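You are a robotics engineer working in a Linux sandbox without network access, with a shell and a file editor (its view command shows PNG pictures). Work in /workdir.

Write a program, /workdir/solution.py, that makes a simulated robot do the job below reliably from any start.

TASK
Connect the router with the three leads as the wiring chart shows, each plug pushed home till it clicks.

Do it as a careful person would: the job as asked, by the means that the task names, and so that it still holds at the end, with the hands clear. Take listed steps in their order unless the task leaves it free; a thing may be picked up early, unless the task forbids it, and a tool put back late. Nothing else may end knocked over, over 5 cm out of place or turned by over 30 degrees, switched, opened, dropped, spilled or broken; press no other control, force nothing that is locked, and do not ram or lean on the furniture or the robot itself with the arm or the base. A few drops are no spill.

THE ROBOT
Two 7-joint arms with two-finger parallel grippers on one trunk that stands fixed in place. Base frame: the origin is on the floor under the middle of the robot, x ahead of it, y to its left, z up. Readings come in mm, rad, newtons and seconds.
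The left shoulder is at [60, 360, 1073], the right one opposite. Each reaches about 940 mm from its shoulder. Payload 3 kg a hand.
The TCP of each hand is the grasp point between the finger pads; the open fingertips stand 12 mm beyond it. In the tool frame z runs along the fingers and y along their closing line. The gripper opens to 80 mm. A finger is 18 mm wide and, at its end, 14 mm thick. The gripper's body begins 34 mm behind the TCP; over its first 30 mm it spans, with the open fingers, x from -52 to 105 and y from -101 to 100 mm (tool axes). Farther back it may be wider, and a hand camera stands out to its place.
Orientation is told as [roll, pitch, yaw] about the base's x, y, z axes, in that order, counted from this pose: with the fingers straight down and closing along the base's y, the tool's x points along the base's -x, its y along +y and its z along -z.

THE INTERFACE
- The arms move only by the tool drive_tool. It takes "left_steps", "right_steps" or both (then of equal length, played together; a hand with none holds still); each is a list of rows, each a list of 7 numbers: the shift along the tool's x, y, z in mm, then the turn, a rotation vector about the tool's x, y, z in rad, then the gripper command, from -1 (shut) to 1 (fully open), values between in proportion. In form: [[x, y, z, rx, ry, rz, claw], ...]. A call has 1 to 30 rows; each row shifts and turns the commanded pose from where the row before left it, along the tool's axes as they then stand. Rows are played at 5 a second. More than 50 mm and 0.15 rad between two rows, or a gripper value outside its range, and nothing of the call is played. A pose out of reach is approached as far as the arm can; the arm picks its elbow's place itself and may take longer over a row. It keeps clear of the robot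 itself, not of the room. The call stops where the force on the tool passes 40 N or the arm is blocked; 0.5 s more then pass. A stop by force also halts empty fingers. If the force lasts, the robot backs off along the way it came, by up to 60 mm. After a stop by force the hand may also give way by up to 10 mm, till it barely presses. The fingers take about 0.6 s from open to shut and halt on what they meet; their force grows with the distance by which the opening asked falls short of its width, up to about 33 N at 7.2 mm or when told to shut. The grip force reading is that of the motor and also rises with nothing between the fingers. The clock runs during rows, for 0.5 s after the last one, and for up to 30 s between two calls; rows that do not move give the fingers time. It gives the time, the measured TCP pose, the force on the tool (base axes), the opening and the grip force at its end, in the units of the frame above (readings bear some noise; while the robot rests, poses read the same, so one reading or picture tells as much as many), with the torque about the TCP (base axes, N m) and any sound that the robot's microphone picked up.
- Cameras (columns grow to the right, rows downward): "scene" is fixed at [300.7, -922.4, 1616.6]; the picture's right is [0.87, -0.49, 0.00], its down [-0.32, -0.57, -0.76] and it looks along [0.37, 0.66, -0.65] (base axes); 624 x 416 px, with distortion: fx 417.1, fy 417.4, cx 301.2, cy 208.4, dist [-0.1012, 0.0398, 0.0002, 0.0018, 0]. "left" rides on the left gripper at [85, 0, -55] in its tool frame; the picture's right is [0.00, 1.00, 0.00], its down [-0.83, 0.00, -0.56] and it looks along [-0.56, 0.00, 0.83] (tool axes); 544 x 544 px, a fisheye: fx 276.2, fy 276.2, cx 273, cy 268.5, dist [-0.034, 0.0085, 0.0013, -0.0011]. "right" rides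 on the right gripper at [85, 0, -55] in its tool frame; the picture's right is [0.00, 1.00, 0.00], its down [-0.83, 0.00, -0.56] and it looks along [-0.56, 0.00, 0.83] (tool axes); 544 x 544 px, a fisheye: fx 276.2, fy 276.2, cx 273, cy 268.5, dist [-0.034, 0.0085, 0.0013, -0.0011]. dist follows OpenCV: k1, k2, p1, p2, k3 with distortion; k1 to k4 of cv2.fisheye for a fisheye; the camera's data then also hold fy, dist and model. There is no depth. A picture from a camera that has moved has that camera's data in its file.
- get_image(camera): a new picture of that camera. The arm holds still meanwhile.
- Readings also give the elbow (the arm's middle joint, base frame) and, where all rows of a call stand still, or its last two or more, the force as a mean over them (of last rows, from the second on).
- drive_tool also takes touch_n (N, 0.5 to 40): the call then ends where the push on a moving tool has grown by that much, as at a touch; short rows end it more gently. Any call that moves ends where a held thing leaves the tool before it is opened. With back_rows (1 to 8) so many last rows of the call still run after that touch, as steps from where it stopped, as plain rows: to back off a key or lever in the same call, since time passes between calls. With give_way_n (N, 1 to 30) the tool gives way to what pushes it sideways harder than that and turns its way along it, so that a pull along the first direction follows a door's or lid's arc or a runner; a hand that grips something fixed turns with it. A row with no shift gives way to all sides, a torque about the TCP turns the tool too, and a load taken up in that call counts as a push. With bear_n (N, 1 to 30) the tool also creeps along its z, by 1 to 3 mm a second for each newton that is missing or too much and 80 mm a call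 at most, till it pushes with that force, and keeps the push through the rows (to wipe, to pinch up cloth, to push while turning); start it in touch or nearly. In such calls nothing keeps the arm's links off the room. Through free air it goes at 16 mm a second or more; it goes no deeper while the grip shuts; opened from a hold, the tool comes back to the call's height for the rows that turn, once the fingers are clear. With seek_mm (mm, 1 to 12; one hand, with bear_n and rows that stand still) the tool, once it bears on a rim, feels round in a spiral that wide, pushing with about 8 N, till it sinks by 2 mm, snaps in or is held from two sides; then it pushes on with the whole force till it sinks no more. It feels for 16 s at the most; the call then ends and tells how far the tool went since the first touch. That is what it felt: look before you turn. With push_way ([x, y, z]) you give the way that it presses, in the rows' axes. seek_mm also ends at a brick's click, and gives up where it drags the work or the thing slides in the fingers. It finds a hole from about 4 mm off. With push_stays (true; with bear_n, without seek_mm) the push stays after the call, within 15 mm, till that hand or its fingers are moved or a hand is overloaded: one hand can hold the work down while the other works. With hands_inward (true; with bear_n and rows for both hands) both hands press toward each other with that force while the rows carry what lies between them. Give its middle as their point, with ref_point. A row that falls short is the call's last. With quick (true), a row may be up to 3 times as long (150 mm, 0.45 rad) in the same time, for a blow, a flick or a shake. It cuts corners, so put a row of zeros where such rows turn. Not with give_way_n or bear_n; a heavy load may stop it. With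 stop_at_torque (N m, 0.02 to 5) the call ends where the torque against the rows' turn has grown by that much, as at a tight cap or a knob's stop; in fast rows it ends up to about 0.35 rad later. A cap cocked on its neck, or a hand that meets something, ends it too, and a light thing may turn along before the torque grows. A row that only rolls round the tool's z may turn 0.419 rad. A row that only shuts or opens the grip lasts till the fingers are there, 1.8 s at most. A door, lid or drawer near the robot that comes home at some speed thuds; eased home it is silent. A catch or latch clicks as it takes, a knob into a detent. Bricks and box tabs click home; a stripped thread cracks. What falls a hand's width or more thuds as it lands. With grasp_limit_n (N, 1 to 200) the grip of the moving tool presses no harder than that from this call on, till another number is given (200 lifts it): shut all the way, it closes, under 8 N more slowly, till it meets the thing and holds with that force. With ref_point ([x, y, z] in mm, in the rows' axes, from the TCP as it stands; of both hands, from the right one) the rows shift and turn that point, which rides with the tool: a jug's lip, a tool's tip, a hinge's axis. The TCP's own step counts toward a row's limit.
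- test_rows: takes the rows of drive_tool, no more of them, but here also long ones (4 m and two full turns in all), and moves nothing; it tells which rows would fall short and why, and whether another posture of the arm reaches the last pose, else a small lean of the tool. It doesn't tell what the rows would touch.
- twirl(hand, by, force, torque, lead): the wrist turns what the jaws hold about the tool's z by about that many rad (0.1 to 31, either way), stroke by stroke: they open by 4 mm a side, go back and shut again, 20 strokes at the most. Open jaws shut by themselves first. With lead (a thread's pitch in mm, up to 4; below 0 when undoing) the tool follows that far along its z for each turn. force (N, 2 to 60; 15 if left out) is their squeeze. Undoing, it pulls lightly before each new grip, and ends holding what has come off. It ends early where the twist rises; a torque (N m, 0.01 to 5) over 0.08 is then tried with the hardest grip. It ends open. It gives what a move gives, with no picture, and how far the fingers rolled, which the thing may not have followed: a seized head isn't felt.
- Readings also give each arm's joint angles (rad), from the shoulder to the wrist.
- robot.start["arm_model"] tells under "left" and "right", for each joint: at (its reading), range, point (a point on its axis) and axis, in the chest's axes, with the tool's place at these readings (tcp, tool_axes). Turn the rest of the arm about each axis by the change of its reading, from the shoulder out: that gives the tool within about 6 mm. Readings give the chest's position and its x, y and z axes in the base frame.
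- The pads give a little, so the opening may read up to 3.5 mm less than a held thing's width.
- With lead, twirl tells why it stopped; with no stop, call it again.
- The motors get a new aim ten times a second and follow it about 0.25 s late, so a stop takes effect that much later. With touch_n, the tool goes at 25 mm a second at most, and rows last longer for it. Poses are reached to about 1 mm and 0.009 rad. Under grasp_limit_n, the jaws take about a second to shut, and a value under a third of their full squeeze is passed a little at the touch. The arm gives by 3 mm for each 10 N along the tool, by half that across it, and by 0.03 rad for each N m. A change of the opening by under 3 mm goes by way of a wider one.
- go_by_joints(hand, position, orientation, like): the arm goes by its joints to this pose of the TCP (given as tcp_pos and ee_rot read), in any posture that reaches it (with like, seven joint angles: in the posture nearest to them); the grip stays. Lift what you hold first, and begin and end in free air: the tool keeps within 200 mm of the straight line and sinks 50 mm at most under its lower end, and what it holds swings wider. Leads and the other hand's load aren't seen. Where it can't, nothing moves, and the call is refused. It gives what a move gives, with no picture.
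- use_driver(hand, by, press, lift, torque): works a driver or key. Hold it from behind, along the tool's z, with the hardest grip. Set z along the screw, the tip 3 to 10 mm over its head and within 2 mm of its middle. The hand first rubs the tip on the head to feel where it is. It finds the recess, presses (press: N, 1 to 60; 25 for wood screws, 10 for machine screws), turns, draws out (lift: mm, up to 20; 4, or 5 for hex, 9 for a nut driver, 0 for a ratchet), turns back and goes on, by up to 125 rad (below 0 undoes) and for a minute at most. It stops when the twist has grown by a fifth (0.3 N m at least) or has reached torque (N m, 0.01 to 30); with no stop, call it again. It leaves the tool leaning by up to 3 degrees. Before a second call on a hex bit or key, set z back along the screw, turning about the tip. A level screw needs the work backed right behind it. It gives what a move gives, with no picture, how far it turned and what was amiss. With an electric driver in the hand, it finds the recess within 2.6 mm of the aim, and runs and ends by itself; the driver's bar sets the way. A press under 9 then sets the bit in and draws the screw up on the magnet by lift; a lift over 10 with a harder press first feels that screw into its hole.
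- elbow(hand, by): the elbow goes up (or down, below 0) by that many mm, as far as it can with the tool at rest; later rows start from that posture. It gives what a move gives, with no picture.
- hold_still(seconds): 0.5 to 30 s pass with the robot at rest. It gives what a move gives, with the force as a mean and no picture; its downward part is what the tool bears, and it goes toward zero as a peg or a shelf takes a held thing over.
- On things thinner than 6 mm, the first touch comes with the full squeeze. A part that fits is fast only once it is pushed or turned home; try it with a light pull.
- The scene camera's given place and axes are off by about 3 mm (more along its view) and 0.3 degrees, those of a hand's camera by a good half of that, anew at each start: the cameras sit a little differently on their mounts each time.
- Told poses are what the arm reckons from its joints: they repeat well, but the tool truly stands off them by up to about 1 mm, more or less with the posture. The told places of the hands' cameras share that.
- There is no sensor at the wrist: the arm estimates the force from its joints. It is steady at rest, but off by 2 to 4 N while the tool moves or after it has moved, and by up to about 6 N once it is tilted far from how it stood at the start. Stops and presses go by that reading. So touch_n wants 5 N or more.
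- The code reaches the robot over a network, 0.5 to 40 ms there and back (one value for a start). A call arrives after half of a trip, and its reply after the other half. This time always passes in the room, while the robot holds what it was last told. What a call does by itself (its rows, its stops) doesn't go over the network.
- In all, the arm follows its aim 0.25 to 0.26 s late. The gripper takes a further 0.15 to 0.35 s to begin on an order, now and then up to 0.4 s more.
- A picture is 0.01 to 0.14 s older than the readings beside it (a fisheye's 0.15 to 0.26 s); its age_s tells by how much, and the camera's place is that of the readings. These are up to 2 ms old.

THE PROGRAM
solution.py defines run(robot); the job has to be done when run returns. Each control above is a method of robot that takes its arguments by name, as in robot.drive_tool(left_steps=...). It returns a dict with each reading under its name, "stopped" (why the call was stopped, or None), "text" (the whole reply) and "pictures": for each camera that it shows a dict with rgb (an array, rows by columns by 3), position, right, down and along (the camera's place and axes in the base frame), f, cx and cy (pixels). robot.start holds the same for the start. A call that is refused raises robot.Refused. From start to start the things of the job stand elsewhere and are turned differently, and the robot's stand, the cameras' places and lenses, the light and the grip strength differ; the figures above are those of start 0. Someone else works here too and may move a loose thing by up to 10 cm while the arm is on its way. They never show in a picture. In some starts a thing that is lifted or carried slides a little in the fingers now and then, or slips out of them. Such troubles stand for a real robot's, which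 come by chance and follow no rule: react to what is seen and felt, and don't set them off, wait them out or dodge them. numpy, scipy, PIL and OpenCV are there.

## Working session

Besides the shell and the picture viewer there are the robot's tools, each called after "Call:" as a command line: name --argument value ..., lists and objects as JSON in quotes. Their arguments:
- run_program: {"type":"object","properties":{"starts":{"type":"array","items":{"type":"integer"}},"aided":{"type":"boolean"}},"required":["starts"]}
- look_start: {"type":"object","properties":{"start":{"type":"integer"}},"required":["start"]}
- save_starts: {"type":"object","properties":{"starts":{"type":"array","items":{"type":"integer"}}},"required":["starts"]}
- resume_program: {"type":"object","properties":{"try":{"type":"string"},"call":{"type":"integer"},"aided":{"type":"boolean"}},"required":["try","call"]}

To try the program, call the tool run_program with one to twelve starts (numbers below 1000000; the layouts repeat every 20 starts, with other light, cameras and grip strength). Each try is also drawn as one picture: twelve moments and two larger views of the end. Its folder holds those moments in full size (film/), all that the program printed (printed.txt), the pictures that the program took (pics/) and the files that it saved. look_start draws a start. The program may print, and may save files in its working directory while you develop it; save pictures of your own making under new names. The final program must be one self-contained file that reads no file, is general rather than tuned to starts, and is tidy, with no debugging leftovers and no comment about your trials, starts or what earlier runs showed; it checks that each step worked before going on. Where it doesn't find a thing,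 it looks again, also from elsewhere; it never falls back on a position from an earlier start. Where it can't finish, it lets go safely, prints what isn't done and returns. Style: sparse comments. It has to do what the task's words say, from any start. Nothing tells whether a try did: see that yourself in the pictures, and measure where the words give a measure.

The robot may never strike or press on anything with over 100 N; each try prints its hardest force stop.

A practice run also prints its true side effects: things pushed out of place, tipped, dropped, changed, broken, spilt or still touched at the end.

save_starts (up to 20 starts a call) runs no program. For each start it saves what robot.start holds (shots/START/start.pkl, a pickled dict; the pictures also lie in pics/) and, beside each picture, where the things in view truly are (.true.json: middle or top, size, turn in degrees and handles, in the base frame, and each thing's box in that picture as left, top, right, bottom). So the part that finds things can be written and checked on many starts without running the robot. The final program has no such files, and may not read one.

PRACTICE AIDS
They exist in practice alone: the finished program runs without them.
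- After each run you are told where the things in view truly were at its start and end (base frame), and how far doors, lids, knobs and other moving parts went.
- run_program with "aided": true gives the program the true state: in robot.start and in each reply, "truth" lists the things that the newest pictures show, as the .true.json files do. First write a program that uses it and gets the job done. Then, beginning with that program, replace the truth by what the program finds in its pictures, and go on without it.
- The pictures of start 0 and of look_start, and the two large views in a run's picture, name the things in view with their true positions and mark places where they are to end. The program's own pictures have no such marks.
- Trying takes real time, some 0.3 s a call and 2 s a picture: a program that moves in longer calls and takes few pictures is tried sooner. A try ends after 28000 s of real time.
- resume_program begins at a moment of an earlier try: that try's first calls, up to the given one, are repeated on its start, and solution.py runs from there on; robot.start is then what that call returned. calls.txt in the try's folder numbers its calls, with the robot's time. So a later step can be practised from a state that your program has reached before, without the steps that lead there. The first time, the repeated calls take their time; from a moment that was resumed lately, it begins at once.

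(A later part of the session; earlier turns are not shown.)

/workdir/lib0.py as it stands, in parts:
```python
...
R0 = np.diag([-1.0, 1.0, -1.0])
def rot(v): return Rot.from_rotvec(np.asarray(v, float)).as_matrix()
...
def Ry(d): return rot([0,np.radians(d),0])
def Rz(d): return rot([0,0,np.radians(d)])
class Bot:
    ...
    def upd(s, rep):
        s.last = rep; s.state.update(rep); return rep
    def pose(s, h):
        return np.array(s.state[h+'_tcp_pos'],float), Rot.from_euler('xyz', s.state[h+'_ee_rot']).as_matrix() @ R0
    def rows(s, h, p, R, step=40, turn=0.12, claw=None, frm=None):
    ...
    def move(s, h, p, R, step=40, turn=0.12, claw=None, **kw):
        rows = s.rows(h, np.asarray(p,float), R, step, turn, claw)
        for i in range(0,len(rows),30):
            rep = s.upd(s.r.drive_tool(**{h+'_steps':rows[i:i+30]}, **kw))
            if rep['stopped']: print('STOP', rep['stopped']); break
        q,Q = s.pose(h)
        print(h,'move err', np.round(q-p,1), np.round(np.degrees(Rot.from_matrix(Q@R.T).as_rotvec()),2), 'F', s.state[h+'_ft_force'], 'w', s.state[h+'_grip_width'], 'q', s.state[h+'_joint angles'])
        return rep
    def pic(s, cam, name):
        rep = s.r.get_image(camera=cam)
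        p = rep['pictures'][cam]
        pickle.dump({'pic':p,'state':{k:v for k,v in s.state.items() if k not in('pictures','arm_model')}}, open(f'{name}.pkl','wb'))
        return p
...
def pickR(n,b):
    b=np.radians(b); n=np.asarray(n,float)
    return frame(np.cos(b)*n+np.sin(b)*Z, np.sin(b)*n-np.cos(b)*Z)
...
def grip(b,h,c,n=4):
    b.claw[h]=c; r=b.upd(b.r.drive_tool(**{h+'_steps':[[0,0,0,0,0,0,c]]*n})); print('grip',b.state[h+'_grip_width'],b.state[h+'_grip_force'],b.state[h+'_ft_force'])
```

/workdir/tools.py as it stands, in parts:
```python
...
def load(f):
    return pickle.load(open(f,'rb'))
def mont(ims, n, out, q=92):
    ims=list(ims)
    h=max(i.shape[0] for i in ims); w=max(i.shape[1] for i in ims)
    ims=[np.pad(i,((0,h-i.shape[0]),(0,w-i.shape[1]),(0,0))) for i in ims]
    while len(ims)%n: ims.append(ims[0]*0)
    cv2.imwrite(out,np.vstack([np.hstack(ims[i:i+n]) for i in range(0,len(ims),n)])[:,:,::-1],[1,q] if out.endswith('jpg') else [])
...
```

View /workdir/v/a.jpg

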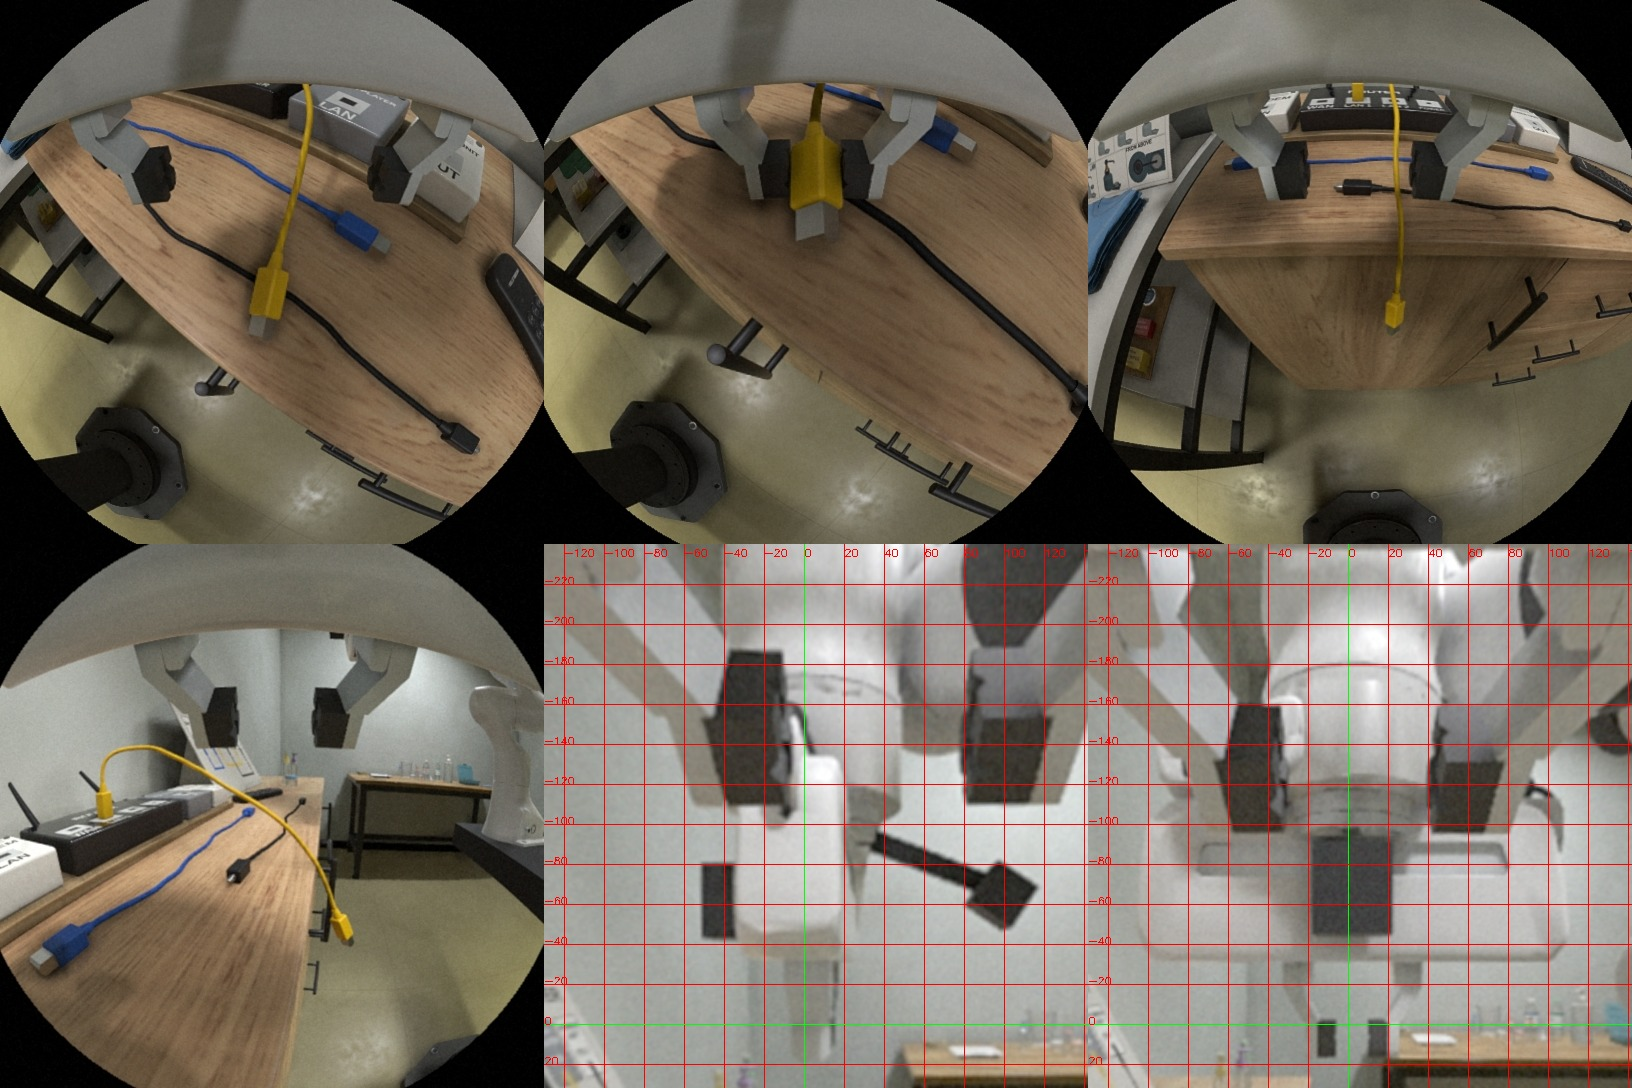

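```bash
cd /workdir; cat >> lib0.py <<'EOF'
def move2(b,tl,tr,step=30,turn=0.1):
    T={'left':tl,'right':tr}; n=1
    for h,(p,R) in T.items():
        p0,Ra=b.pose(h); n=max(n,np.ceil(np.linalg.norm(np.asarray(p)-p0)/step),np.ceil(Rot.from_matrix(Ra.T@R).magnitude()/turn))
    n=int(n); rows={}
    for h,(p,R) in T.items():
        p0,Ra=b.pose(h); rv=Rot.from_matrix(Ra.T@R).as_rotvec()
        rows[h]=[[float(x) for x in [*((Ra@rot(rv*i/n)).T@(np.asarray(p)-p0)/n),*(rv/n),b.claw[h]]] for i in range(n)]
    for i in range(0,n,30):
        rep=b.upd(b.r.drive_tool(left_steps=rows['left'][i:i+30],right_steps=rows['right'][i:i+30]))
        if rep['stopped']: print('STOP',rep['stopped']); break
    for h,(p,R) in T.items():
        q,Q=b.pose(h); print(h,'move2 err',np.round(q-p,1),np.round(np.degrees(Rot.from_matrix(Q@R.T).magnitude()),1),'w',b.state[h+'_grip_width'],'q',b.state[h+'_joint angles'])
def tplugs(b,cam,key):
    t=b.r.get_image(camera=cam)['truth']; t=t['things'] if isinstance(t,dict) else t
    o=sorted([x for x in t if x['name']==key+' plug'],key=lambda x:-x['centre'][1]); print('   T',[(x['centre'],x['yaw'],x['tilt']) for x in o]); return o
EOF
cat lib0.py > solution.py; cat >> solution.py <<'EOF'
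def ins(b,h,y,R2):
    r=b.upd(b.r.drive_tool(**{h+'_steps':b.rows(h,np.array([773.5,y,861.]),R2,step=4)},touch_n=8)); print('INS',r['stopped'],r.get('heard'),r[h+'_tcp_pos'],r[h+'_ft_force'],r['time'])
    if not r.get('heard'):
        r=b.upd(b.r.drive_tool(**{h+'_steps':[[0,0,0,0,0,0,-1]]*3},bear_n=20,seek_mm=5,push_way=list(map(float,R2.T@-Z)))); print('INS',r['stopped'],r.get('heard'),r[h+'_tcp_pos'],r[h+'_ft_force'],r['time'])
def run(robot):
    b = Bot(robot)
    n=np.array([np.sin(np.radians(1)),np.cos(np.radians(1)),0]); R=pickR(n,42)
    p=np.array([603,193,816.])-5.5*n
    b.move('left',p+60*Z,R,claw=-0.2); b.move('left',p,R,step=20); grip(b,'left',-1)
    b.move('left',p+20*Z-10*n,pickR(n,5),step=15)
    t=tplugs(b,'right','yellow')[-1]; a=np.radians(t['yaw']); m=np.array([-np.sin(a),np.cos(a),0]); R=pickR(m,42)
    q=np.array([*t['centre'][:2],816.])-5.5*m
    b.move('right',q+60*Z,R,claw=-0.2); b.pic('scene','a0'); b.move('right',q,R,step=20); tplugs(b,'right','yellow'); grip(b,'right',-1); b.pic('right','a1')
    b.move('right',q+25*Z-10*m,pickR(m,5),step=15)
    R2=Ry(-48)@R0
    move2(b,([700,60,900],R2),([620,-220,880],pickR([-.4,-.917,0],-5)),step=20); b.pic('scene','a2')
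    b.move('left',[773.5,38,885],R2,step=20); tplugs(b,'left','yellow'); b.pic('scene','a3')
    ins(b,'left',38,R2); tplugs(b,'left','yellow')
    for i in range(6):
        p,R=b.pose('left'); r=b.upd(robot.drive_tool(left_steps=[[*map(float,R.T@Z*1.5),0,0,0,-1],[0,0,0,0,0,0,-1],[0,0,0,0,0,0,-1]])); print('PULL',r['stopped'],r.get('heard'),r['left_tcp_pos'],r['left_ft_force'],r['left_grip_width'])
    tplugs(b,'left','yellow')
    b.move('left',[773.5,38,885],R2,step=5);tplugs(b,'left','yellow')
    ins(b,'left',38,R2); tplugs(b,'left','yellow')
    grip(b,'left',-0.3)
    p,R=b.pose('left'); b.move('left',p-60*R[:,2],R)
    move2(b,([600,300,1000],Ry(-20)@R0),([720,-145,900],R2),step=25)
    b.move('right',[773.5,-145,885],R2,step=20); tplugs(b,'right','yellow'); b.pic('scene','a4')
    ins(b,'right',-145,R2); tplugs(b,'right','yellow')
    grip(b,'right',-0.3)
    p,R=b.pose('right'); b.move('right',p-60*R[:,2],R);  b.move('right',[580,-150,980],Ry(-20)@R0); b.pic('right','a5')
EOF
```

```text
(no output)
```

Call:
run_program --starts '[0]' --aided true

```text
start 0: the program ran to its end; ended at 57 s after 44 calls; force stops 0; side effects: none; picture: runs/006_start0/film.png
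truly, at the start (base frame, mm): blue lead middle [694.0, -12.0, 803.0]; blue plug middle [697.0, 180.0, 806.0], turned -1.0 degrees; blue plug middle [692.0, -205.0, 806.0], turned 179.0 degrees; yellow lead middle [598.0, 0.0, 803.0]; yellow plug middle [603.0, 193.0, 806.0], turned -1.0 degrees; yellow plug middle [594.0, -192.0, 806.0], turned 179.0 degrees; black lead middle [621.0, -152.0, 803.0]; black plug middle [632.0, 38.0, 806.0], turned -3.0 degrees; black plug middle [610.0, -343.0, 806.0], turned 177.0 degrees
truly, at the end (base frame, mm): blue lead middle [694.0, -12.0, 803.0]; blue plug middle [697.0, 180.0, 806.0], turned -1.0 degrees; blue plug middle [692.0, -205.0, 806.0], turned 179.0 degrees; yellow lead middle [786.0, -59.0, 954.0]; yellow plug middle [783.0, 38.0, 859.0], turned 90.0 degrees; yellow plug middle [783.0, -142.0, 858.0], turned 89.0 degrees; black lead middle [621.0, -152.0, 803.0]; black plug middle [632.0, 38.0, 806.0], turned -3.0 degrees; black plug middle [610.0, -343.0, 806.0], turned 177.0 degrees; folded blue t-shirt middle [652.0, 509.0, 771.0], turned -89.0 degrees; folded blue t-shirt middle [655.0, 513.0, 750.0], turned -91.0 degrees; remote control middle [720.0, -400.0, 809.0], turned 160.0 degrees; soap pump leaflet middle [878.0, 588.0, 873.0], turned -90.0 degrees
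truly, parts that move: left sideboard door turns from 0 (shut) to 108 (open) degrees: 0 at the start, 0 to 0 on the way, 0 at the end; top sideboard drawer slides from 0 (shut) to 308 (open) mm: 0 at the start, 0 to 0 on the way, 0 at the end
4.3
   T [([783.0, 38.0, 860.0], 90.0, 1), ([622.0, -218.0, 870.0], 157.0, 43)]
PULL None None [773.2, 37.6, 871.6] [-1.8, -0.1, -2.7] 14.3
PULL None None [773.2, 37.6, 871.6] [-0.1, -0.1, -1.7] 14.3
PULL None None [773.2, 37.9, 872.8] [0.0, -0.3, -3.8] 14.3
PULL None pop [773.1, 37.5, 875.3] [0.0, -0.8, -1.5] 14.3
PULL None None [773.2, 37.8, 876.1] [0.2, -0.4, -1.9] 14.3
PULL None None [773.1, 37.7, 877.6] [-0.6, -0.3, -2.0] 14.3
   T [([783.0, 38.0, 872.0], 90.0, 1), ([622.0, -218.0, 870.0], 157.0, 43)]
left move err [ 1.   0.2 -0.2] [ 0.   -0.01  0.23] F [-2.1, 0.4, -2.8] w 14.3 q [1.035, 0.97, -0.684, 1.693, 0.216, -0.056, 0.576]
   T [([785.0, 38.0, 879.0], 90.0, 1), ([622.0, -218.0, 870.0], 157.0, 43)]
INS stopped in row 4 (left hand): the force on the tool changed by as much as was asked; the commanded pose now lies on the row's line, as far along as the tool got None [773.2, 38.2, 875.0] [-0.7, 0.2, -1.2] 33.6
INS stopped in row 3 (left hand): it sank and bears again, or is held from two sides; the commanded pose is now the measured one snap [772.3, 38.0, 863.9] [1.3, 1.2, -0.1] 37.4
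   T [([783.0, 38.0, 858.0], 90.0, 1), ([622.0, -218.0, 870.0], 157.0, 43)]
grip 28.3 0.0 [-0.3, -0.5, -1.2]
left move err [-0.3 -2.1  0.5] [0. 0. 0.] F [-0.2, 0.1, -0.9] w 28.3 q [1.201, 0.892, -0.773, 1.899, 0.258, -0.145, 0.59]
left move2 err [0.1 0.3 1.6] 0.4 w 28.3 q [1.031, -0.066, -0.927, 2.429, -0.222, 0.419, 0.288]
right move2 err [ 0.2 -0.7  0.6] 0.2 w 14.3 q [0.918, 0.696, -0.553, 2.087, 0.325, -0.309, 0.26]
right move err [ 0.2 -0.4 -0.8] [ 0.39  0.21 -0.03] F [-0.8, -3.3, 0.0] w 14.3 q [0.782, 0.813, -0.482, 1.874, 0.284, -0.234, 0.274]
   T [([783.0, 38.0, 859.0], 90.0, 0), ([783.0, -145.0, 879.0], 90.0, 1)]
INS stopped in row 5 (right hand): the force on the tool changed by as much as was asked; the commanded pose now lies on the row's line, as far along as the tool got None [773.7, -144.9, 876.8] [-0.2, -2.0, -0.6] 47.1
INS stopped in row 3 (right hand): it sank and bears again, or is held from two sides; the commanded pose is now the measured one snap [773.6, -142.2, 863.7] [-0.9, -0.5, 1.1] 53.3
   T [([783.0, 38.0, 859.0], 90.0, 0), ([783.0, -142.0, 858.0], 89.0, 1)]
grip 28.3 0.1 [-0.3, -0.7, -1.1]
right move err [ 0.8  0.2 -0.5] [0. 0. 0.] F [1.1, -0.7, -1.7] w 28.3 q [0.922, 0.721, -0.56, 2.053, 0.344, -0.304, 0.26]
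right move err [-0.4  0.6  0.4] [ 0.   -0.17  0.17] F [-0.2, -0.3, 0.2] w 28.3 q [1.689, 0.173, -1.281, 2.381, 0.052, 0.391, 0.391]
```

```bash
cd /workdir; cut -c1-170 runs/006*/printed.txt | head -36; python3 -c "
from tools import *
d='runs/006_start0'
L=lambda i:load(f'{d}/a{i}.pkl')['pic']['rgb']
mont([L(i)[:330,:440] for i in [0,2,3,4]]+[cv2.resize(L(i)[::-1,::-1][60:468],(440,330)) for i in (1,5)],3,'v/a.jpg')
"
```

```text
left move err [-0.1 -0.3 -0.6] [-0.12 -0.08 -0.18] F [-1.4, 0.5, -0.7] w 31.9 q [0.4, 0.532, 0.101, 1.873, -0.735, 1.241, -0.665]
left move err [-0.1 -0.7  0.6] [ 0.12  0.21 -0.02] F [-0.8, -0.2, -0.1] w 31.9 q [0.407, 0.653, 0.087, 1.84, -0.763, 1.176, -0.607]
grip 14.4 33.2 [-1.3, -0.1, 0.1]
left move err [-0.4  0.4  0.2] [ 0.15 -0.29  0.22] F [-0.9, 0.0, -1.1] w 14.3 q [0.04, 0.468, 0.293, 2.108, -0.374, 0.637, -0.974]
   T [([603.0, 177.0, 825.0], -2.0, 54), ([594.0, -195.0, 806.0], 179.0, 90)]
right move err [-0.4 -0.2  0.5] [-0.11  0.3   0.23] F [-1.0, 1.0, -0.6] w 31.9 q [0.29, 0.532, 0.229, 1.881, -0.768, 1.293, -0.614]
right move err [ 0.   0.1 -0.3] [ 0.29 -0.09 -0.4 ] F [-1.6, 1.0, 0.0] w 31.9 q [0.3, 0.651, 0.204, 1.855, -0.803, 1.216, -0.543]
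   T [([603.0, 177.0, 824.0], -1.0, 54), ([594.0, -195.0, 806.0], 179.0, 90)]
grip 14.3 32.5 [-1.6, 1.3, -0.6]
right move err [-0.3  0.6 -0.1] [-0.22 -0.11  0.11] F [0.8, 0.0, -0.9] w 14.3 q [-0.066, 0.461, 0.403, 2.129, -0.438, 0.658, -0.897]
left move2 err [ 0.5 -0.1  0.9] 0.5 w 14.3 q [1.206, 0.801, -0.757, 2.032, 0.229, -0.19, 0.567]
right move2 err [ 0.3 -0.3 -0.2] 0.2 w 14.3 q [-0.216, 0.384, 0.445, 2.159, -0.161, 0.586, -0.834]
left move err [-0.8  0.5 -0.6] [ 0.35  0.1  -0.19] F [-1.6, -0.5, -1.8] w 14.3 q [1.037, 0.965, -0.684, 1.702, 0.213, -0.059, 0.572]
   T [([783.0, 39.0, 879.0], 90.0, 2), ([622.0, -218.0, 870.0], 157.0, 43)]
INS stopped in row 6 (left hand): the force on the tool changed by as much as was asked; the commanded pose now lies on the row's line, as far along as the tool got snap 
   T [([783.0, 38.0, 860.0], 90.0, 1), ([622.0, -218.0, 870.0], 157.0, 43)]
PULL None None [773.2, 37.6, 871.6] [-1.8, -0.1, -2.7] 14.3
PULL None None [773.2, 37.6, 871.6] [-0.1, -0.1, -1.7] 14.3
PULL None None [773.2, 37.9, 872.8] [0.0, -0.3, -3.8] 14.3
PULL None pop [773.1, 37.5, 875.3] [0.0, -0.8, -1.5] 14.3
PULL None None [773.2, 37.8, 876.1] [0.2, -0.4, -1.9] 14.3
PULL None None [773.1, 37.7, 877.6] [-0.6, -0.3, -2.0] 14.3
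   T [([783.0, 38.0, 872.0], 90.0, 1), ([622.0, -218.0, 870.0], 157.0, 43)]
left move err [ 1.   0.2 -0.2] [ 0.   -0.01  0.23] F [-2.1, 0.4, -2.8] w 14.3 q [1.035, 0.97, -0.684, 1.693, 0.216, -0.056, 0.576]
   T [([785.0, 38.0, 879.0], 90.0, 1), ([622.0, -218.0, 870.0], 157.0, 43)]
INS stopped in row 4 (left hand): the force on the tool changed by as much as was asked; the commanded pose now lies on the row's line, as far along as the tool got None 
INS stopped in row 3 (left hand): it sank and bears again, or is held from two sides; the commanded pose is now the measured one snap [772.3, 38.0, 863.9] [1.3, 1.2, -0.1
   T [([783.0, 38.0, 858.0], 90.0, 1), ([622.0, -218.0, 870.0], 157.0, 43)]
grip 28.3 0.0 [-0.3, -0.5, -1.2]
left move err [-0.3 -2.1  0.5] [0. 0. 0.] F [-0.2, 0.1, -0.9] w 28.3 q [1.201, 0.892, -0.773, 1.899, 0.258, -0.145, 0.59]
left move2 err [0.1 0.3 1.6] 0.4 w 28.3 q [1.031, -0.066, -0.927, 2.429, -0.222, 0.419, 0.288]
right move2 err [ 0.2 -0.7  0.6] 0.2 w 14.3 q [0.918, 0.696, -0.553, 2.087, 0.325, -0.309, 0.26]
right move err [ 0.2 -0.4 -0.8] [ 0.39  0.21 -0.03] F [-0.8, -3.3, 0.0] w 14.3 q [0.782, 0.813, -0.482, 1.874, 0.284, -0.234, 0.274]
   T [([783.0, 38.0, 859.0], 90.0, 0), ([783.0, -145.0, 879.0], 90.0, 1)]
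INS stopped in row 5 (right hand): the force on the tool changed by as much as was asked; the commanded pose now lies on the row's line, as far along as the tool got None
INS stopped in row 3 (right hand): it sank and bears again, or is held from two sides; the commanded pose is now the measured one snap [773.6, -142.2, 863.7] [-0.9, -0.5,
```

View /workdir/v/a.jpg

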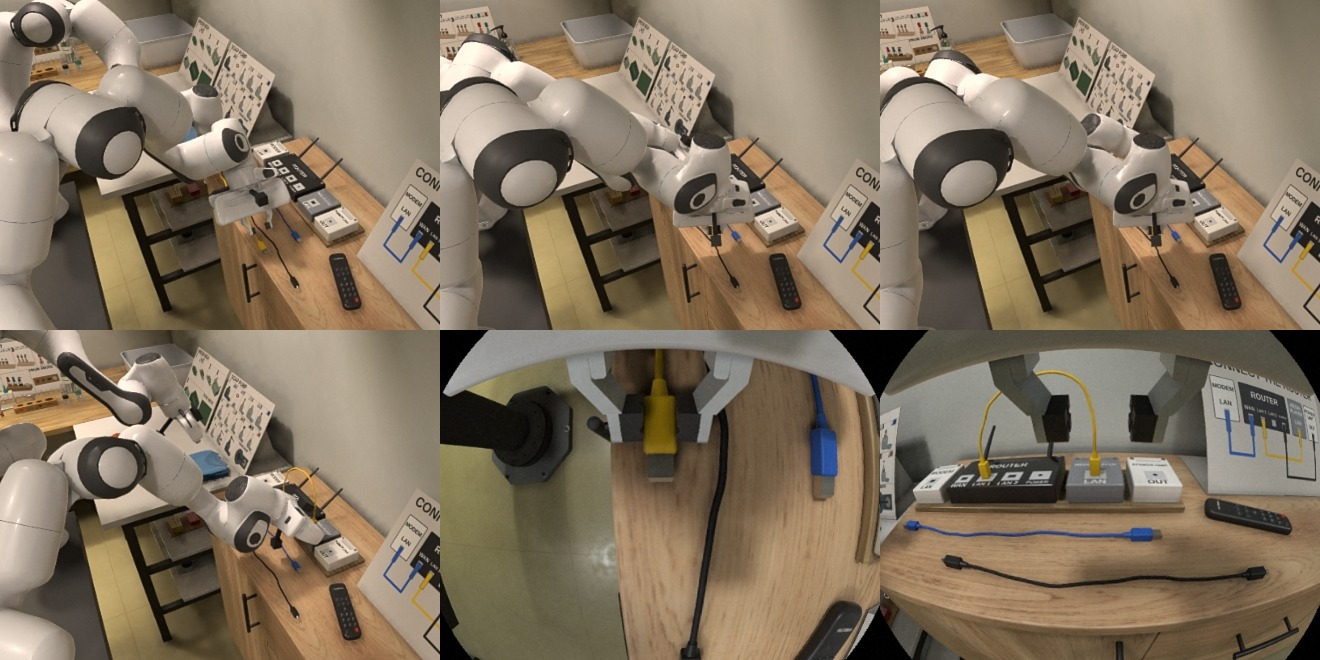

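```bash
cd /workdir; grep -E "^(INS)" runs/006*/printed.txt | sed 's/stopped.*measured one//; s/stopped.*tool got//'; sed -n 18,30p runs/006*/calls.txt
```

```text
INS  snap [773.1, 37.7, 865.7] [1.7, -0.2, -8.3] 24.3
INS  None [773.2, 38.2, 875.0] [-0.7, 0.2, -1.2] 33.6
INS  snap [772.3, 38.0, 863.9] [1.3, 1.2, -0.1] 37.4
INS  None [773.7, -144.9, 876.8] [-0.2, -2.0, -0.6] 47.1
INS  snap [773.6, -142.2, 863.7] [-0.9, -0.5, 1.1] 53.3
18 24.3 s drive_tool
19 24.3 s get_image
20 25.5 s drive_tool
21 26.6 s drive_tool
22 27.8 s drive_tool
23 28.9 s drive_tool
24 30.0 s drive_tool
25 31.2 s drive_tool
26 31.2 s get_image
27 32.1 s drive_tool
28 32.1 s get_image
29 33.6 s drive_tool
30 37.4 s drive_tool
```

```bash
cd /workdir; cat lib0.py > solution.py; cat >> solution.py <<'EOF'
def run(robot):
    b = Bot(robot)
    t=robot.start['truth']; t=t['things'] if isinstance(t,dict) else t
    rem=[x for x in t if x['name'].startswith('remote')]
    O=np.array([783,38,846.])+(np.array(rem[0]['centre'])-[720,-400,809] if rem else 0)
    print(O)
    views=[((-110,0,130),0,0),((-50,20,70),-50,0),((-90,0,100),35,-25),((-30,0,60),0,10)]
    for (u,v,z),yaw,pitch in views:
        move2(b,(O+[u,130+v,z],Rz(yaw)@Ry(pitch)@R0),(O+[u,-230-v,z],Rz(-yaw)@Ry(pitch)@R0),step=45,turn=0.14)
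        robot.hold_still(seconds=0.5)
        robot.get_image(camera='left'); robot.get_image(camera='right')
EOF
```

```text
(no output)
```

Call:
run_program --starts '[1,4,9,10,11,17]' --aided true

```text
start 1: the program ran to its end; ended at 14 s after 16 calls; force stops 0; side effects: none; picture: runs/007_start1/film.png
truly, at the start (base frame, mm): blue lead middle [658.0, 3.0, 804.0]; blue plug middle [601.0, 186.0, 806.0], turned 12.0 degrees; blue plug middle [708.0, -181.0, 806.0], turned -171.0 degrees; yellow lead middle [654.0, -2.0, 803.0]; yellow plug middle [667.0, 189.0, 806.0], turned -7.0 degrees; yellow plug middle [666.0, -194.0, 806.0], turned -172.0 degrees; black lead middle [611.0, -84.0, 803.0]; black plug middle [630.0, 101.0, 807.0], turned -17.0 degrees; black plug middle [646.0, -269.0, 806.0], turned -161.0 degrees; remote control middle [720.0, -400.0, 809.0], turned 160.0 degrees
truly, at the end (base frame, mm): blue lead middle [658.0, 3.0, 804.0]; blue plug middle [601.0, 186.0, 806.0], turned 12.0 degrees; blue plug middle [708.0, -181.0, 806.0], turned -171.0 degrees; yellow lead middle [654.0, -2.0, 803.0]; yellow plug middle [667.0, 189.0, 806.0], turned -7.0 degrees; yellow plug middle [666.0, -194.0, 806.0], turned -172.0 degrees; black lead middle [611.0, -84.0, 803.0]; black plug middle [630.0, 101.0, 807.0], turned -17.0 degrees; black plug middle [646.0, -269.0, 806.0], turned -161.0 degrees; remote control middle [720.0, -400.0, 809.0], turned 160.0 degrees; top sideboard drawer middle [712.0, -450.0, 630.0], slid to 0.0 (shut 0.0, open 308.0); folded blue t-shirt middle [652.0, 509.0, 771.0], turned -89.0 degrees; wiring chart middle [884.0, -555.0, 933.0], turned -90.0 degrees; folded blue t-shirt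 middle [655.0, 513.0, 750.0], turned -91.0 degrees; soap pump leaflet middle [878.0, 588.0, 873.0], turned -90.0 degrees
truly, parts that move: top sideboard drawer slides from 0 (shut) to 308 (open) mm: 0 at the start, 0 to 0 on the way, 0 at the end
[783.  38. 846.]
left move2 err [-0.9 -1.2  0.8] 0.2 w 79.9 q [0.26, 0.375, 0.051, 1.806, -0.023, 0.962, 0.321]
right move2 err [-0.3 -1.1  0.7] 0.0 w 79.9 q [0.096, 0.36, 0.187, 1.84, -0.08, 0.949, 0.318]
left move2 err [ 0.8  0.5 -0.5] 0.3 w 79.9 q [0.115, 0.62, 0.162, 1.592, -0.12, 0.939, -0.553]
right move2 err [-0.3  1.2 -0.9] 0.4 w 79.9 q [-0.017, 0.614, 0.281, 1.621, -0.197, 0.935, -0.534]
left move2 err [ 0.  -0.4  0.2] 0.4 w 79.9 q [0.663, 0.41, -0.346, 1.96, -0.41, 0.572, 1.295]
right move2 err [ 0.3 -0.7  0.2] 0.3 w 79.9 q [0.501, 0.377, -0.213, 1.988, -0.515, 0.569, 1.326]
left move2 err [ 0.6  0.6 -1.1] 0.2 w 79.9 q [0.243, 0.827, 0.024, 1.22, 0.026, 1.265, 0.248]
right move2 err [-0.7  0.7 -0.1] 0.1 w 79.9 q [0.141, 0.801, 0.127, 1.267, -0.052, 1.246, 0.258]

start 4: the program ran to its end; ended at 15 s after 16 calls; force stops 0; side effects: none; picture: runs/007_start4/film.png
truly, at the start (base frame, mm): blue lead middle [712.0, -2.0, 803.0]; blue plug middle [702.0, 190.0, 806.0], turned 3.0 degrees; blue plug middle [732.0, -194.0, 806.0], turned -171.0 degrees; yellow lead middle [653.0, -1.0, 803.0]; yellow plug middle [641.0, 190.0, 806.0], turned 0.0 degrees; yellow plug middle [700.0, -186.0, 806.0], turned -159.0 degrees; black lead middle [620.0, -138.0, 803.0]; black plug middle [614.0, 53.0, 806.0], turned 3.0 degrees; black plug middle [631.0, -329.0, 806.0], turned -177.0 degrees; remote control middle [720.0, -400.0, 809.0], turned 160.0 degrees
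truly, at the end (base frame, mm): blue lead middle [712.0, -2.0, 803.0]; blue plug middle [702.0, 190.0, 806.0], turned 3.0 degrees; blue plug middle [732.0, -194.0, 806.0], turned -171.0 degrees; yellow lead middle [653.0, -1.0, 803.0]; yellow plug middle [641.0, 190.0, 806.0], turned 0.0 degrees; yellow plug middle [700.0, -186.0, 806.0], turned -159.0 degrees; black lead middle [620.0, -138.0, 803.0]; black plug middle [614.0, 53.0, 806.0], turned 3.0 degrees; black plug middle [631.0, -329.0, 806.0], turned -177.0 degrees; remote control middle [720.0, -400.0, 809.0], turned 160.0 degrees; folded blue t-shirt middle [652.0, 509.0, 771.0], turned -89.0 degrees; wiring chart middle [884.0, -555.0, 933.0], turned -90.0 degrees; folded blue t-shirt middle [655.0, 513.0, 750.0], turned -91.0 degrees; soap pump leaflet middle [878.0, 588.0, 873.0], turned -90.0 degrees
truly, parts that move: top sideboard drawer slides from 0 (shut) to 308 (open) mm: 0 at the start, 0 to 0 on the way, 0 at the end
[783.  38. 846.]
left move2 err [-0.1 -0.6  1. ] 0.3 w 80.0 q [0.243, 0.377, 0.068, 1.805, -0.024, 0.962, 0.321]
right move2 err [-0.6 -0.3  0.5] 0.0 w 80.0 q [0.138, 0.358, 0.141, 1.84, -0.061, 0.949, 0.305]
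left move2 err [ 0.7  0.2 -0.7] 0.2 w 80.0 q [0.105, 0.62, 0.176, 1.592, -0.131, 0.941, -0.546]
right move2 err [-0.6 -0.3 -0.1] 0.0 w 80.0 q [0.014, 0.606, 0.241, 1.625, -0.171, 0.93, -0.559]
left move2 err [-0.3  0.2  0.7] 0.4 w 80.0 q [0.642, 0.407, -0.325, 1.96, -0.419, 0.578, 1.299]
right move2 err [ 1.4  0.  -0.6] 0.4 w 80.0 q [0.536, 0.386, -0.251, 1.984, -0.475, 0.56, 1.302]
left move2 err [-0.4  0.4 -1.5] 0.2 w 80.0 q [0.234, 0.824, 0.038, 1.225, 0.016, 1.262, 0.253]
right move2 err [ 0.  -0.4 -0.8] 0.5 w 80.0 q [0.166, 0.808, 0.091, 1.257, -0.031, 1.258, 0.25]

start 9: the program ran to its end; ended at 16 s after 16 calls; force stops 0; side effects: none; picture: runs/007_start9/film.png
truly, at the start (base frame, mm): blue lead middle [660.0, -104.0, 803.0]; blue plug middle [669.0, 89.0, 806.0], turned -3.0 degrees; blue plug middle [651.0, -296.0, 806.0], turned 177.0 degrees; yellow lead middle [604.0, -72.0, 803.0]; yellow plug middle [622.0, 119.0, 806.0], turned -5.0 degrees; yellow plug middle [586.0, -264.0, 806.0], turned 175.0 degrees; black lead middle [571.0, -170.0, 803.0]; black plug middle [582.0, 20.0, 806.0], turned -4.0 degrees; black plug middle [558.0, -360.0, 806.0], turned 176.0 degrees; remote control middle [670.0, -450.0, 809.0], turned 160.0 degrees; folded blue t-shirt middle [602.0, 458.0, 771.0], turned -89.0 degrees; folded blue t-shirt middle [605.0, 463.0, 750.0], turned -91.0 degrees; wiring chart middle [828.0, -642.0, 933.0], turned -89.0 degrees
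truly, at the end (base frame, mm): blue lead middle [660.0, -104.0, 803.0]; blue plug middle [669.0, 89.0, 806.0], turned -3.0 degrees; blue plug middle [651.0, -296.0, 806.0], turned 177.0 degrees; yellow lead middle [604.0, -72.0, 803.0]; yellow plug middle [622.0, 119.0, 806.0], turned -5.0 degrees; yellow plug middle [586.0, -264.0, 806.0], turned 175.0 degrees; black lead middle [571.0, -170.0, 803.0]; black plug middle [582.0, 20.0, 806.0], turned -4.0 degrees; black plug middle [558.0, -360.0, 806.0], turned 176.0 degrees; remote control middle [670.0, -450.0, 809.0], turned 160.0 degrees; top sideboard drawer middle [662.0, -500.0, 630.0], slid to 0.0 (shut 0.0, open 308.0); folded blue t-shirt middle [602.0, 458.0, 771.0], turned -89.0 degrees; folded blue t-shirt middle [605.0, 463.0, 750.0], turned -91.0 degrees; wiring chart middle [828.0, -642.0, 933.0], turned -89.0 degrees; soap pump leaflet middle [828.0, 538.0, 873.0], turned -90.0 degrees
truly, parts that move: top sideboard drawer slides from 0 (shut) to 308 (open) mm: 0 at the start, 0 to 0 on the way, 0 at the end
[733. -12. 846.]
left move2 err [0.4 1.4 0.2] 0.0 w 80.0 q [-0.058, 0.328, 0.496, 1.93, -0.194, 0.927, 0.532]
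right move2 err [0.1 0.1 0.4] 0.1 w 80.0 q [0.108, 0.19, 0.101, 2.082, -0.024, 0.871, 0.222]
left move2 err [-0.1 -1.8  0.1] 0.2 w 80.0 q [-0.159, 0.595, 0.578, 1.745, -0.394, 0.916, -0.286]
right move2 err [-0.3 -1.   0.5] 0.1 w 80.0 q [-0.01, 0.435, 0.178, 1.895, -0.103, 0.822, -0.649]
left move2 err [-0.1  0.5  0.7] 0.3 w 80.0 q [0.298, 0.332, 0.161, 2.021, -0.705, 0.695, 1.58]
right move2 err [0.1 0.1 0.1] 0.5 w 80.0 q [0.49, 0.223, -0.267, 2.218, -0.6, 0.482, 1.361]
left move2 err [ 0.7  0.  -0.6] 0.3 w 80.0 q [0.012, 0.752, 0.443, 1.433, -0.253, 1.19, 0.485]
right move2 err [-0.1 -0.6 -0.8] 0.6 w 80.0 q [0.127, 0.599, 0.052, 1.613, 0.005, 1.108, 0.166]

start 10: the program ran to its end; ended at 14 s after 16 calls; force stops 0; side effects: none; picture: runs/007_start10/film.png
truly, at the start (base frame, mm): blue lead middle [716.0, 19.0, 803.0]; blue plug middle [721.0, 211.0, 806.0], turned -1.0 degrees; blue plug middle [711.0, -174.0, 806.0], turned 179.0 degrees; yellow lead middle [678.0, -15.0, 803.0]; yellow plug middle [675.0, 177.0, 806.0], turned 1.0 degrees; yellow plug middle [680.0, -208.0, 806.0], turned -179.0 degrees; black lead middle [601.0, -107.0, 803.0]; black plug middle [595.0, 83.0, 806.0], turned 2.0 degrees; black plug middle [606.0, -298.0, 806.0], turned -178.0 degrees; remote control middle [720.0, -350.0, 809.0], turned 160.0 degrees
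truly, at the end (base frame, mm): blue lead middle [716.0, 19.0, 803.0]; blue plug middle [721.0, 211.0, 806.0], turned -1.0 degrees; blue plug middle [711.0, -174.0, 806.0], turned 179.0 degrees; yellow lead middle [678.0, -15.0, 803.0]; yellow plug middle [675.0, 177.0, 806.0], turned 1.0 degrees; yellow plug middle [680.0, -208.0, 806.0], turned -179.0 degrees; black lead middle [601.0, -107.0, 803.0]; black plug middle [595.0, 83.0, 806.0], turned 2.0 degrees; black plug middle [606.0, -298.0, 806.0], turned -178.0 degrees; remote control middle [720.0, -350.0, 809.0], turned 160.0 degrees; wiring chart middle [881.0, -496.0, 933.0], turned -89.0 degrees; folded blue t-shirt middle [652.0, 558.0, 771.0], turned -89.0 degrees; top sideboard drawer middle [712.0, -400.0, 630.0], slid to 0.0 (shut 0.0, open 308.0); folded blue t-shirt middle [655.0, 562.0, 750.0], turned -91.0 degrees; soap pump leaflet middle [879.0, 638.0, 873.0], turned -90.0 degrees
truly, parts that move: top sideboard drawer slides from 0 (shut) to 308 (open) mm: 0 at the start, 0 to 0 on the way, 0 at the end
[783.  88. 846.]
left move2 err [-0.1  0.1  0.2] 0.1 w 80.2 q [0.166, 0.34, 0.066, 1.864, -0.028, 0.941, 0.243]
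right move2 err [-0.3 -0.5  0.8] 0.1 w 80.2 q [0.211, 0.401, 0.145, 1.772, -0.068, 0.972, 0.382]
left move2 err [ 0.   0.  -0.2] 0.3 w 80.2 q [0.031, 0.583, 0.175, 1.653, -0.124, 0.913, -0.623]
right move2 err [-0.2  0.  -1.2] 0.4 w 80.2 q [0.086, 0.651, 0.248, 1.552, -0.182, 0.967, -0.482]
left move2 err [ 0.6 -0.5  0.9] 0.5 w 80.2 q [0.569, 0.368, -0.328, 2.019, -0.431, 0.536, 1.243]
right move2 err [ 0.4 -0.2 -0.8] 0.5 w 80.2 q [0.609, 0.428, -0.248, 1.913, -0.473, 0.618, 1.365]
left move2 err [-0.3  0.7 -0.7] 0.5 w 80.2 q [0.171, 0.78, 0.031, 1.302, 0.01, 1.236, 0.185]
right move2 err [0.7 0.  0.2] 0.4 w 80.2 q [0.222, 0.862, 0.106, 1.159, -0.024, 1.292, 0.311]

start 11: the program ran to its end; ended at 13 s after 16 calls; force stops 0; side effects: none; picture: runs/007_start11/film.png
truly, at the start (base frame, mm): blue lead middle [660.0, 62.0, 803.0]; blue plug middle [594.0, 242.0, 806.0], turned 19.0 degrees; blue plug middle [698.0, -123.0, 806.0], turned -179.0 degrees; yellow lead middle [645.0, 69.0, 805.0]; yellow plug middle [674.0, 258.0, 806.0], turned -13.0 degrees; yellow plug middle [647.0, -123.0, 806.0], turned -171.0 degrees; black lead middle [608.0, -27.0, 803.0]; black plug middle [601.0, 164.0, 806.0], turned 2.0 degrees; black plug middle [614.0, -217.0, 806.0], turned -178.0 degrees; remote control middle [720.0, -350.0, 809.0], turned 160.0 degrees
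truly, at the end (base frame, mm): blue lead middle [660.0, 62.0, 803.0]; blue plug middle [594.0, 242.0, 806.0], turned 19.0 degrees; blue plug middle [698.0, -123.0, 806.0], turned -179.0 degrees; yellow lead middle [645.0, 69.0, 805.0]; yellow plug middle [674.0, 258.0, 806.0], turned -13.0 degrees; yellow plug middle [647.0, -123.0, 806.0], turned -171.0 degrees; black lead middle [608.0, -27.0, 803.0]; black plug middle [601.0, 164.0, 806.0], turned 2.0 degrees; black plug middle [614.0, -217.0, 806.0], turned -178.0 degrees; remote control middle [720.0, -350.0, 809.0], turned 160.0 degrees; top sideboard drawer middle [712.0, -400.0, 630.0], slid to 0.0 (shut 0.0, open 308.0); folded blue t-shirt middle [652.0, 559.0, 771.0], turned -89.0 degrees; wiring chart middle [884.0, -505.0, 933.0], turned -90.0 degrees; folded blue t-shirt middle [655.0, 563.0, 750.0], turned -91.0 degrees; soap pump leaflet middle [878.0, 638.0, 873.0], turned -90.0 degrees
truly, parts that move: top sideboard drawer slides from 0 (shut) to 308 (open) mm: 0 at the start, 0 to 0 on the way, 0 at the end
[783.  88. 846.]
left move2 err [ 0.2 -0.2  0.2] 0.1 w 80.0 q [0.155, 0.344, 0.079, 1.859, -0.031, 0.942, 0.248]
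right move2 err [-0.1  0.1  0.4] 0.2 w 80.0 q [0.185, 0.407, 0.176, 1.766, -0.084, 0.976, 0.391]
left move2 err [ 0.4 -0.4  0.6] 0.0 w 80.0 q [0.023, 0.588, 0.185, 1.646, -0.129, 0.92, -0.618]
right move2 err [-0.5  0.1  0.2] 0.2 w 80.0 q [0.061, 0.649, 0.276, 1.56, -0.201, 0.956, -0.473]
left move2 err [ 0.2  0.5 -0.3] 0.4 w 80.0 q [0.567, 0.367, -0.328, 2.028, -0.449, 0.52, 1.255]
right move2 err [ 0.6 -0.5 -0.3] 0.3 w 80.0 q [0.576, 0.428, -0.211, 1.902, -0.482, 0.639, 1.375]
left move2 err [ 0.1 -0.2 -0.4] 0.2 w 80.0 q [0.169, 0.778, 0.037, 1.304, 0.003, 1.23, 0.194]
right move2 err [ 0.7  0.8 -0.2] 0.2 w 80.0 q [0.211, 0.864, 0.129, 1.161, -0.049, 1.292, 0.316]

start 17: the program ran to its end; ended at 15 s after 16 calls; force stops 0; side effects: none; picture: runs/007_start17/film.png
truly, at the start (base frame, mm): blue lead middle [703.0, 163.0, 803.0]; blue plug middle [721.0, 355.0, 806.0], turned -6.0 degrees; blue plug middle [684.0, -29.0, 806.0], turned 174.0 degrees; yellow lead middle [608.0, 146.0, 803.0]; yellow plug middle [596.0, 337.0, 806.0], turned 7.0 degrees; yellow plug middle [578.0, -40.0, 806.0], turned 160.0 degrees; black lead middle [646.0, 79.0, 803.0]; black plug middle [642.0, 269.0, 806.0], turned 1.0 degrees; black plug middle [648.0, -112.0, 806.0], turned 179.0 degrees; remote control middle [720.0, -250.0, 809.0], turned 160.0 degrees
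truly, at the end (base frame, mm): blue lead middle [703.0, 163.0, 803.0]; blue plug middle [721.0, 355.0, 806.0], turned -6.0 degrees; blue plug middle [684.0, -29.0, 806.0], turned 174.0 degrees; yellow lead middle [608.0, 146.0, 803.0]; yellow plug middle [596.0, 337.0, 806.0], turned 7.0 degrees; yellow plug middle [578.0, -40.0, 806.0], turned 160.0 degrees; black lead middle [646.0, 79.0, 803.0]; black plug middle [642.0, 269.0, 806.0], turned 1.0 degrees; black plug middle [648.0, -112.0, 806.0], turned 179.0 degrees; remote control middle [720.0, -250.0, 809.0], turned 160.0 degrees; top sideboard drawer middle [712.0, -300.0, 630.0], slid to 0.0 (shut 0.0, open 308.0); folded blue t-shirt middle [652.0, 658.0, 771.0], turned -89.0 degrees; folded blue t-shirt middle [655.0, 662.0, 750.0], turned -91.0 degrees; wiring chart middle [878.0, -442.0, 933.0], turned -90.0 degrees; soap pump leaflet middle [879.0, 738.0, 873.0], turned -90.0 degrees
truly, parts that move: top sideboard drawer slides from 0 (shut) to 308 (open) mm: 0 at the start, 0 to 0 on the way, 0 at the end
[783. 188. 846.]
left move2 err [-0.5  0.  -0.1] 0.0 w 79.9 q [0.037, 0.295, 0.033, 1.93, -0.012, 0.916, 0.077]
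right move2 err [-0.4 -0.2  0.5] 0.1 w 79.9 q [0.367, 0.525, 0.136, 1.58, -0.079, 1.042, 0.525]
left move2 err [-0.3  0.   0.3] 0.1 w 79.9 q [-0.091, 0.548, 0.141, 1.707, -0.096, 0.892, -0.782]
right move2 err [-0.4  0.1 -0.7] 0.3 w 79.9 q [0.237, 0.768, 0.248, 1.351, -0.199, 1.051, -0.351]
left move2 err [ 0.6  0.2 -0.5] 0.2 w 79.9 q [0.454, 0.328, -0.379, 2.114, -0.417, 0.424, 1.08]
right move2 err [ 0.   0.3 -0.1] 0.3 w 79.9 q [0.731, 0.553, -0.234, 1.698, -0.405, 0.757, 1.424]
left move2 err [ 0.4  0.  -0.6] 0.3 w 79.9 q [0.063, 0.73, -0.007, 1.388, 0.021, 1.197, 0.045]
right move2 err [ 0.2 -0.2 -0.7] 0.2 w 79.9 q [0.363, 1.073, 0.112, 0.785, -0.028, 1.447, 0.428]
```

```bash
cd /workdir; ls runs; ls runs/*_start17/pics; cat runs/*_start9/printed.txt
```

```text
002_start0
003_start0
004_start0
005_start0
006_start0
007_start1
007_start10
007_start11
007_start17
007_start4
007_start9
000_left.json
000_left.png
000_right.json
000_right.png
000_scene.json
000_scene.png
003_left.json
003_left.png
004_right.json
004_right.png
008_left.json
008_left.png
009_right.json
009_right.png
013_left.json
013_left.png
014_right.json
014_right.png
017_left.json
017_left.png
018_right.json
018_right.png
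[733. -12. 846.]
left move2 err [0.4 1.4 0.2] 0.0 w 80.0 q [-0.058, 0.328, 0.496, 1.93, -0.194, 0.927, 0.532]
right move2 err [0.1 0.1 0.4] 0.1 w 80.0 q [0.108, 0.19, 0.101, 2.082, -0.024, 0.871, 0.222]
left move2 err [-0.1 -1.8  0.1] 0.2 w 80.0 q [-0.159, 0.595, 0.578, 1.745, -0.394, 0.916, -0.286]
right move2 err [-0.3 -1.   0.5] 0.1 w 80.0 q [-0.01, 0.435, 0.178, 1.895, -0.103, 0.822, -0.649]
left move2 err [-0.1  0.5  0.7] 0.3 w 80.0 q [0.298, 0.332, 0.161, 2.021, -0.705, 0.695, 1.58]
right move2 err [0.1 0.1 0.1] 0.5 w 80.0 q [0.49, 0.223, -0.267, 2.218, -0.6, 0.482, 1.361]
left move2 err [ 0.7  0.  -0.6] 0.3 w 80.0 q [0.012, 0.752, 0.443, 1.433, -0.253, 1.19, 0.485]
right move2 err [-0.1 -0.6 -0.8] 0.6 w 80.0 q [0.127, 0.599, 0.052, 1.613, 0.005, 1.108, 0.166]
```

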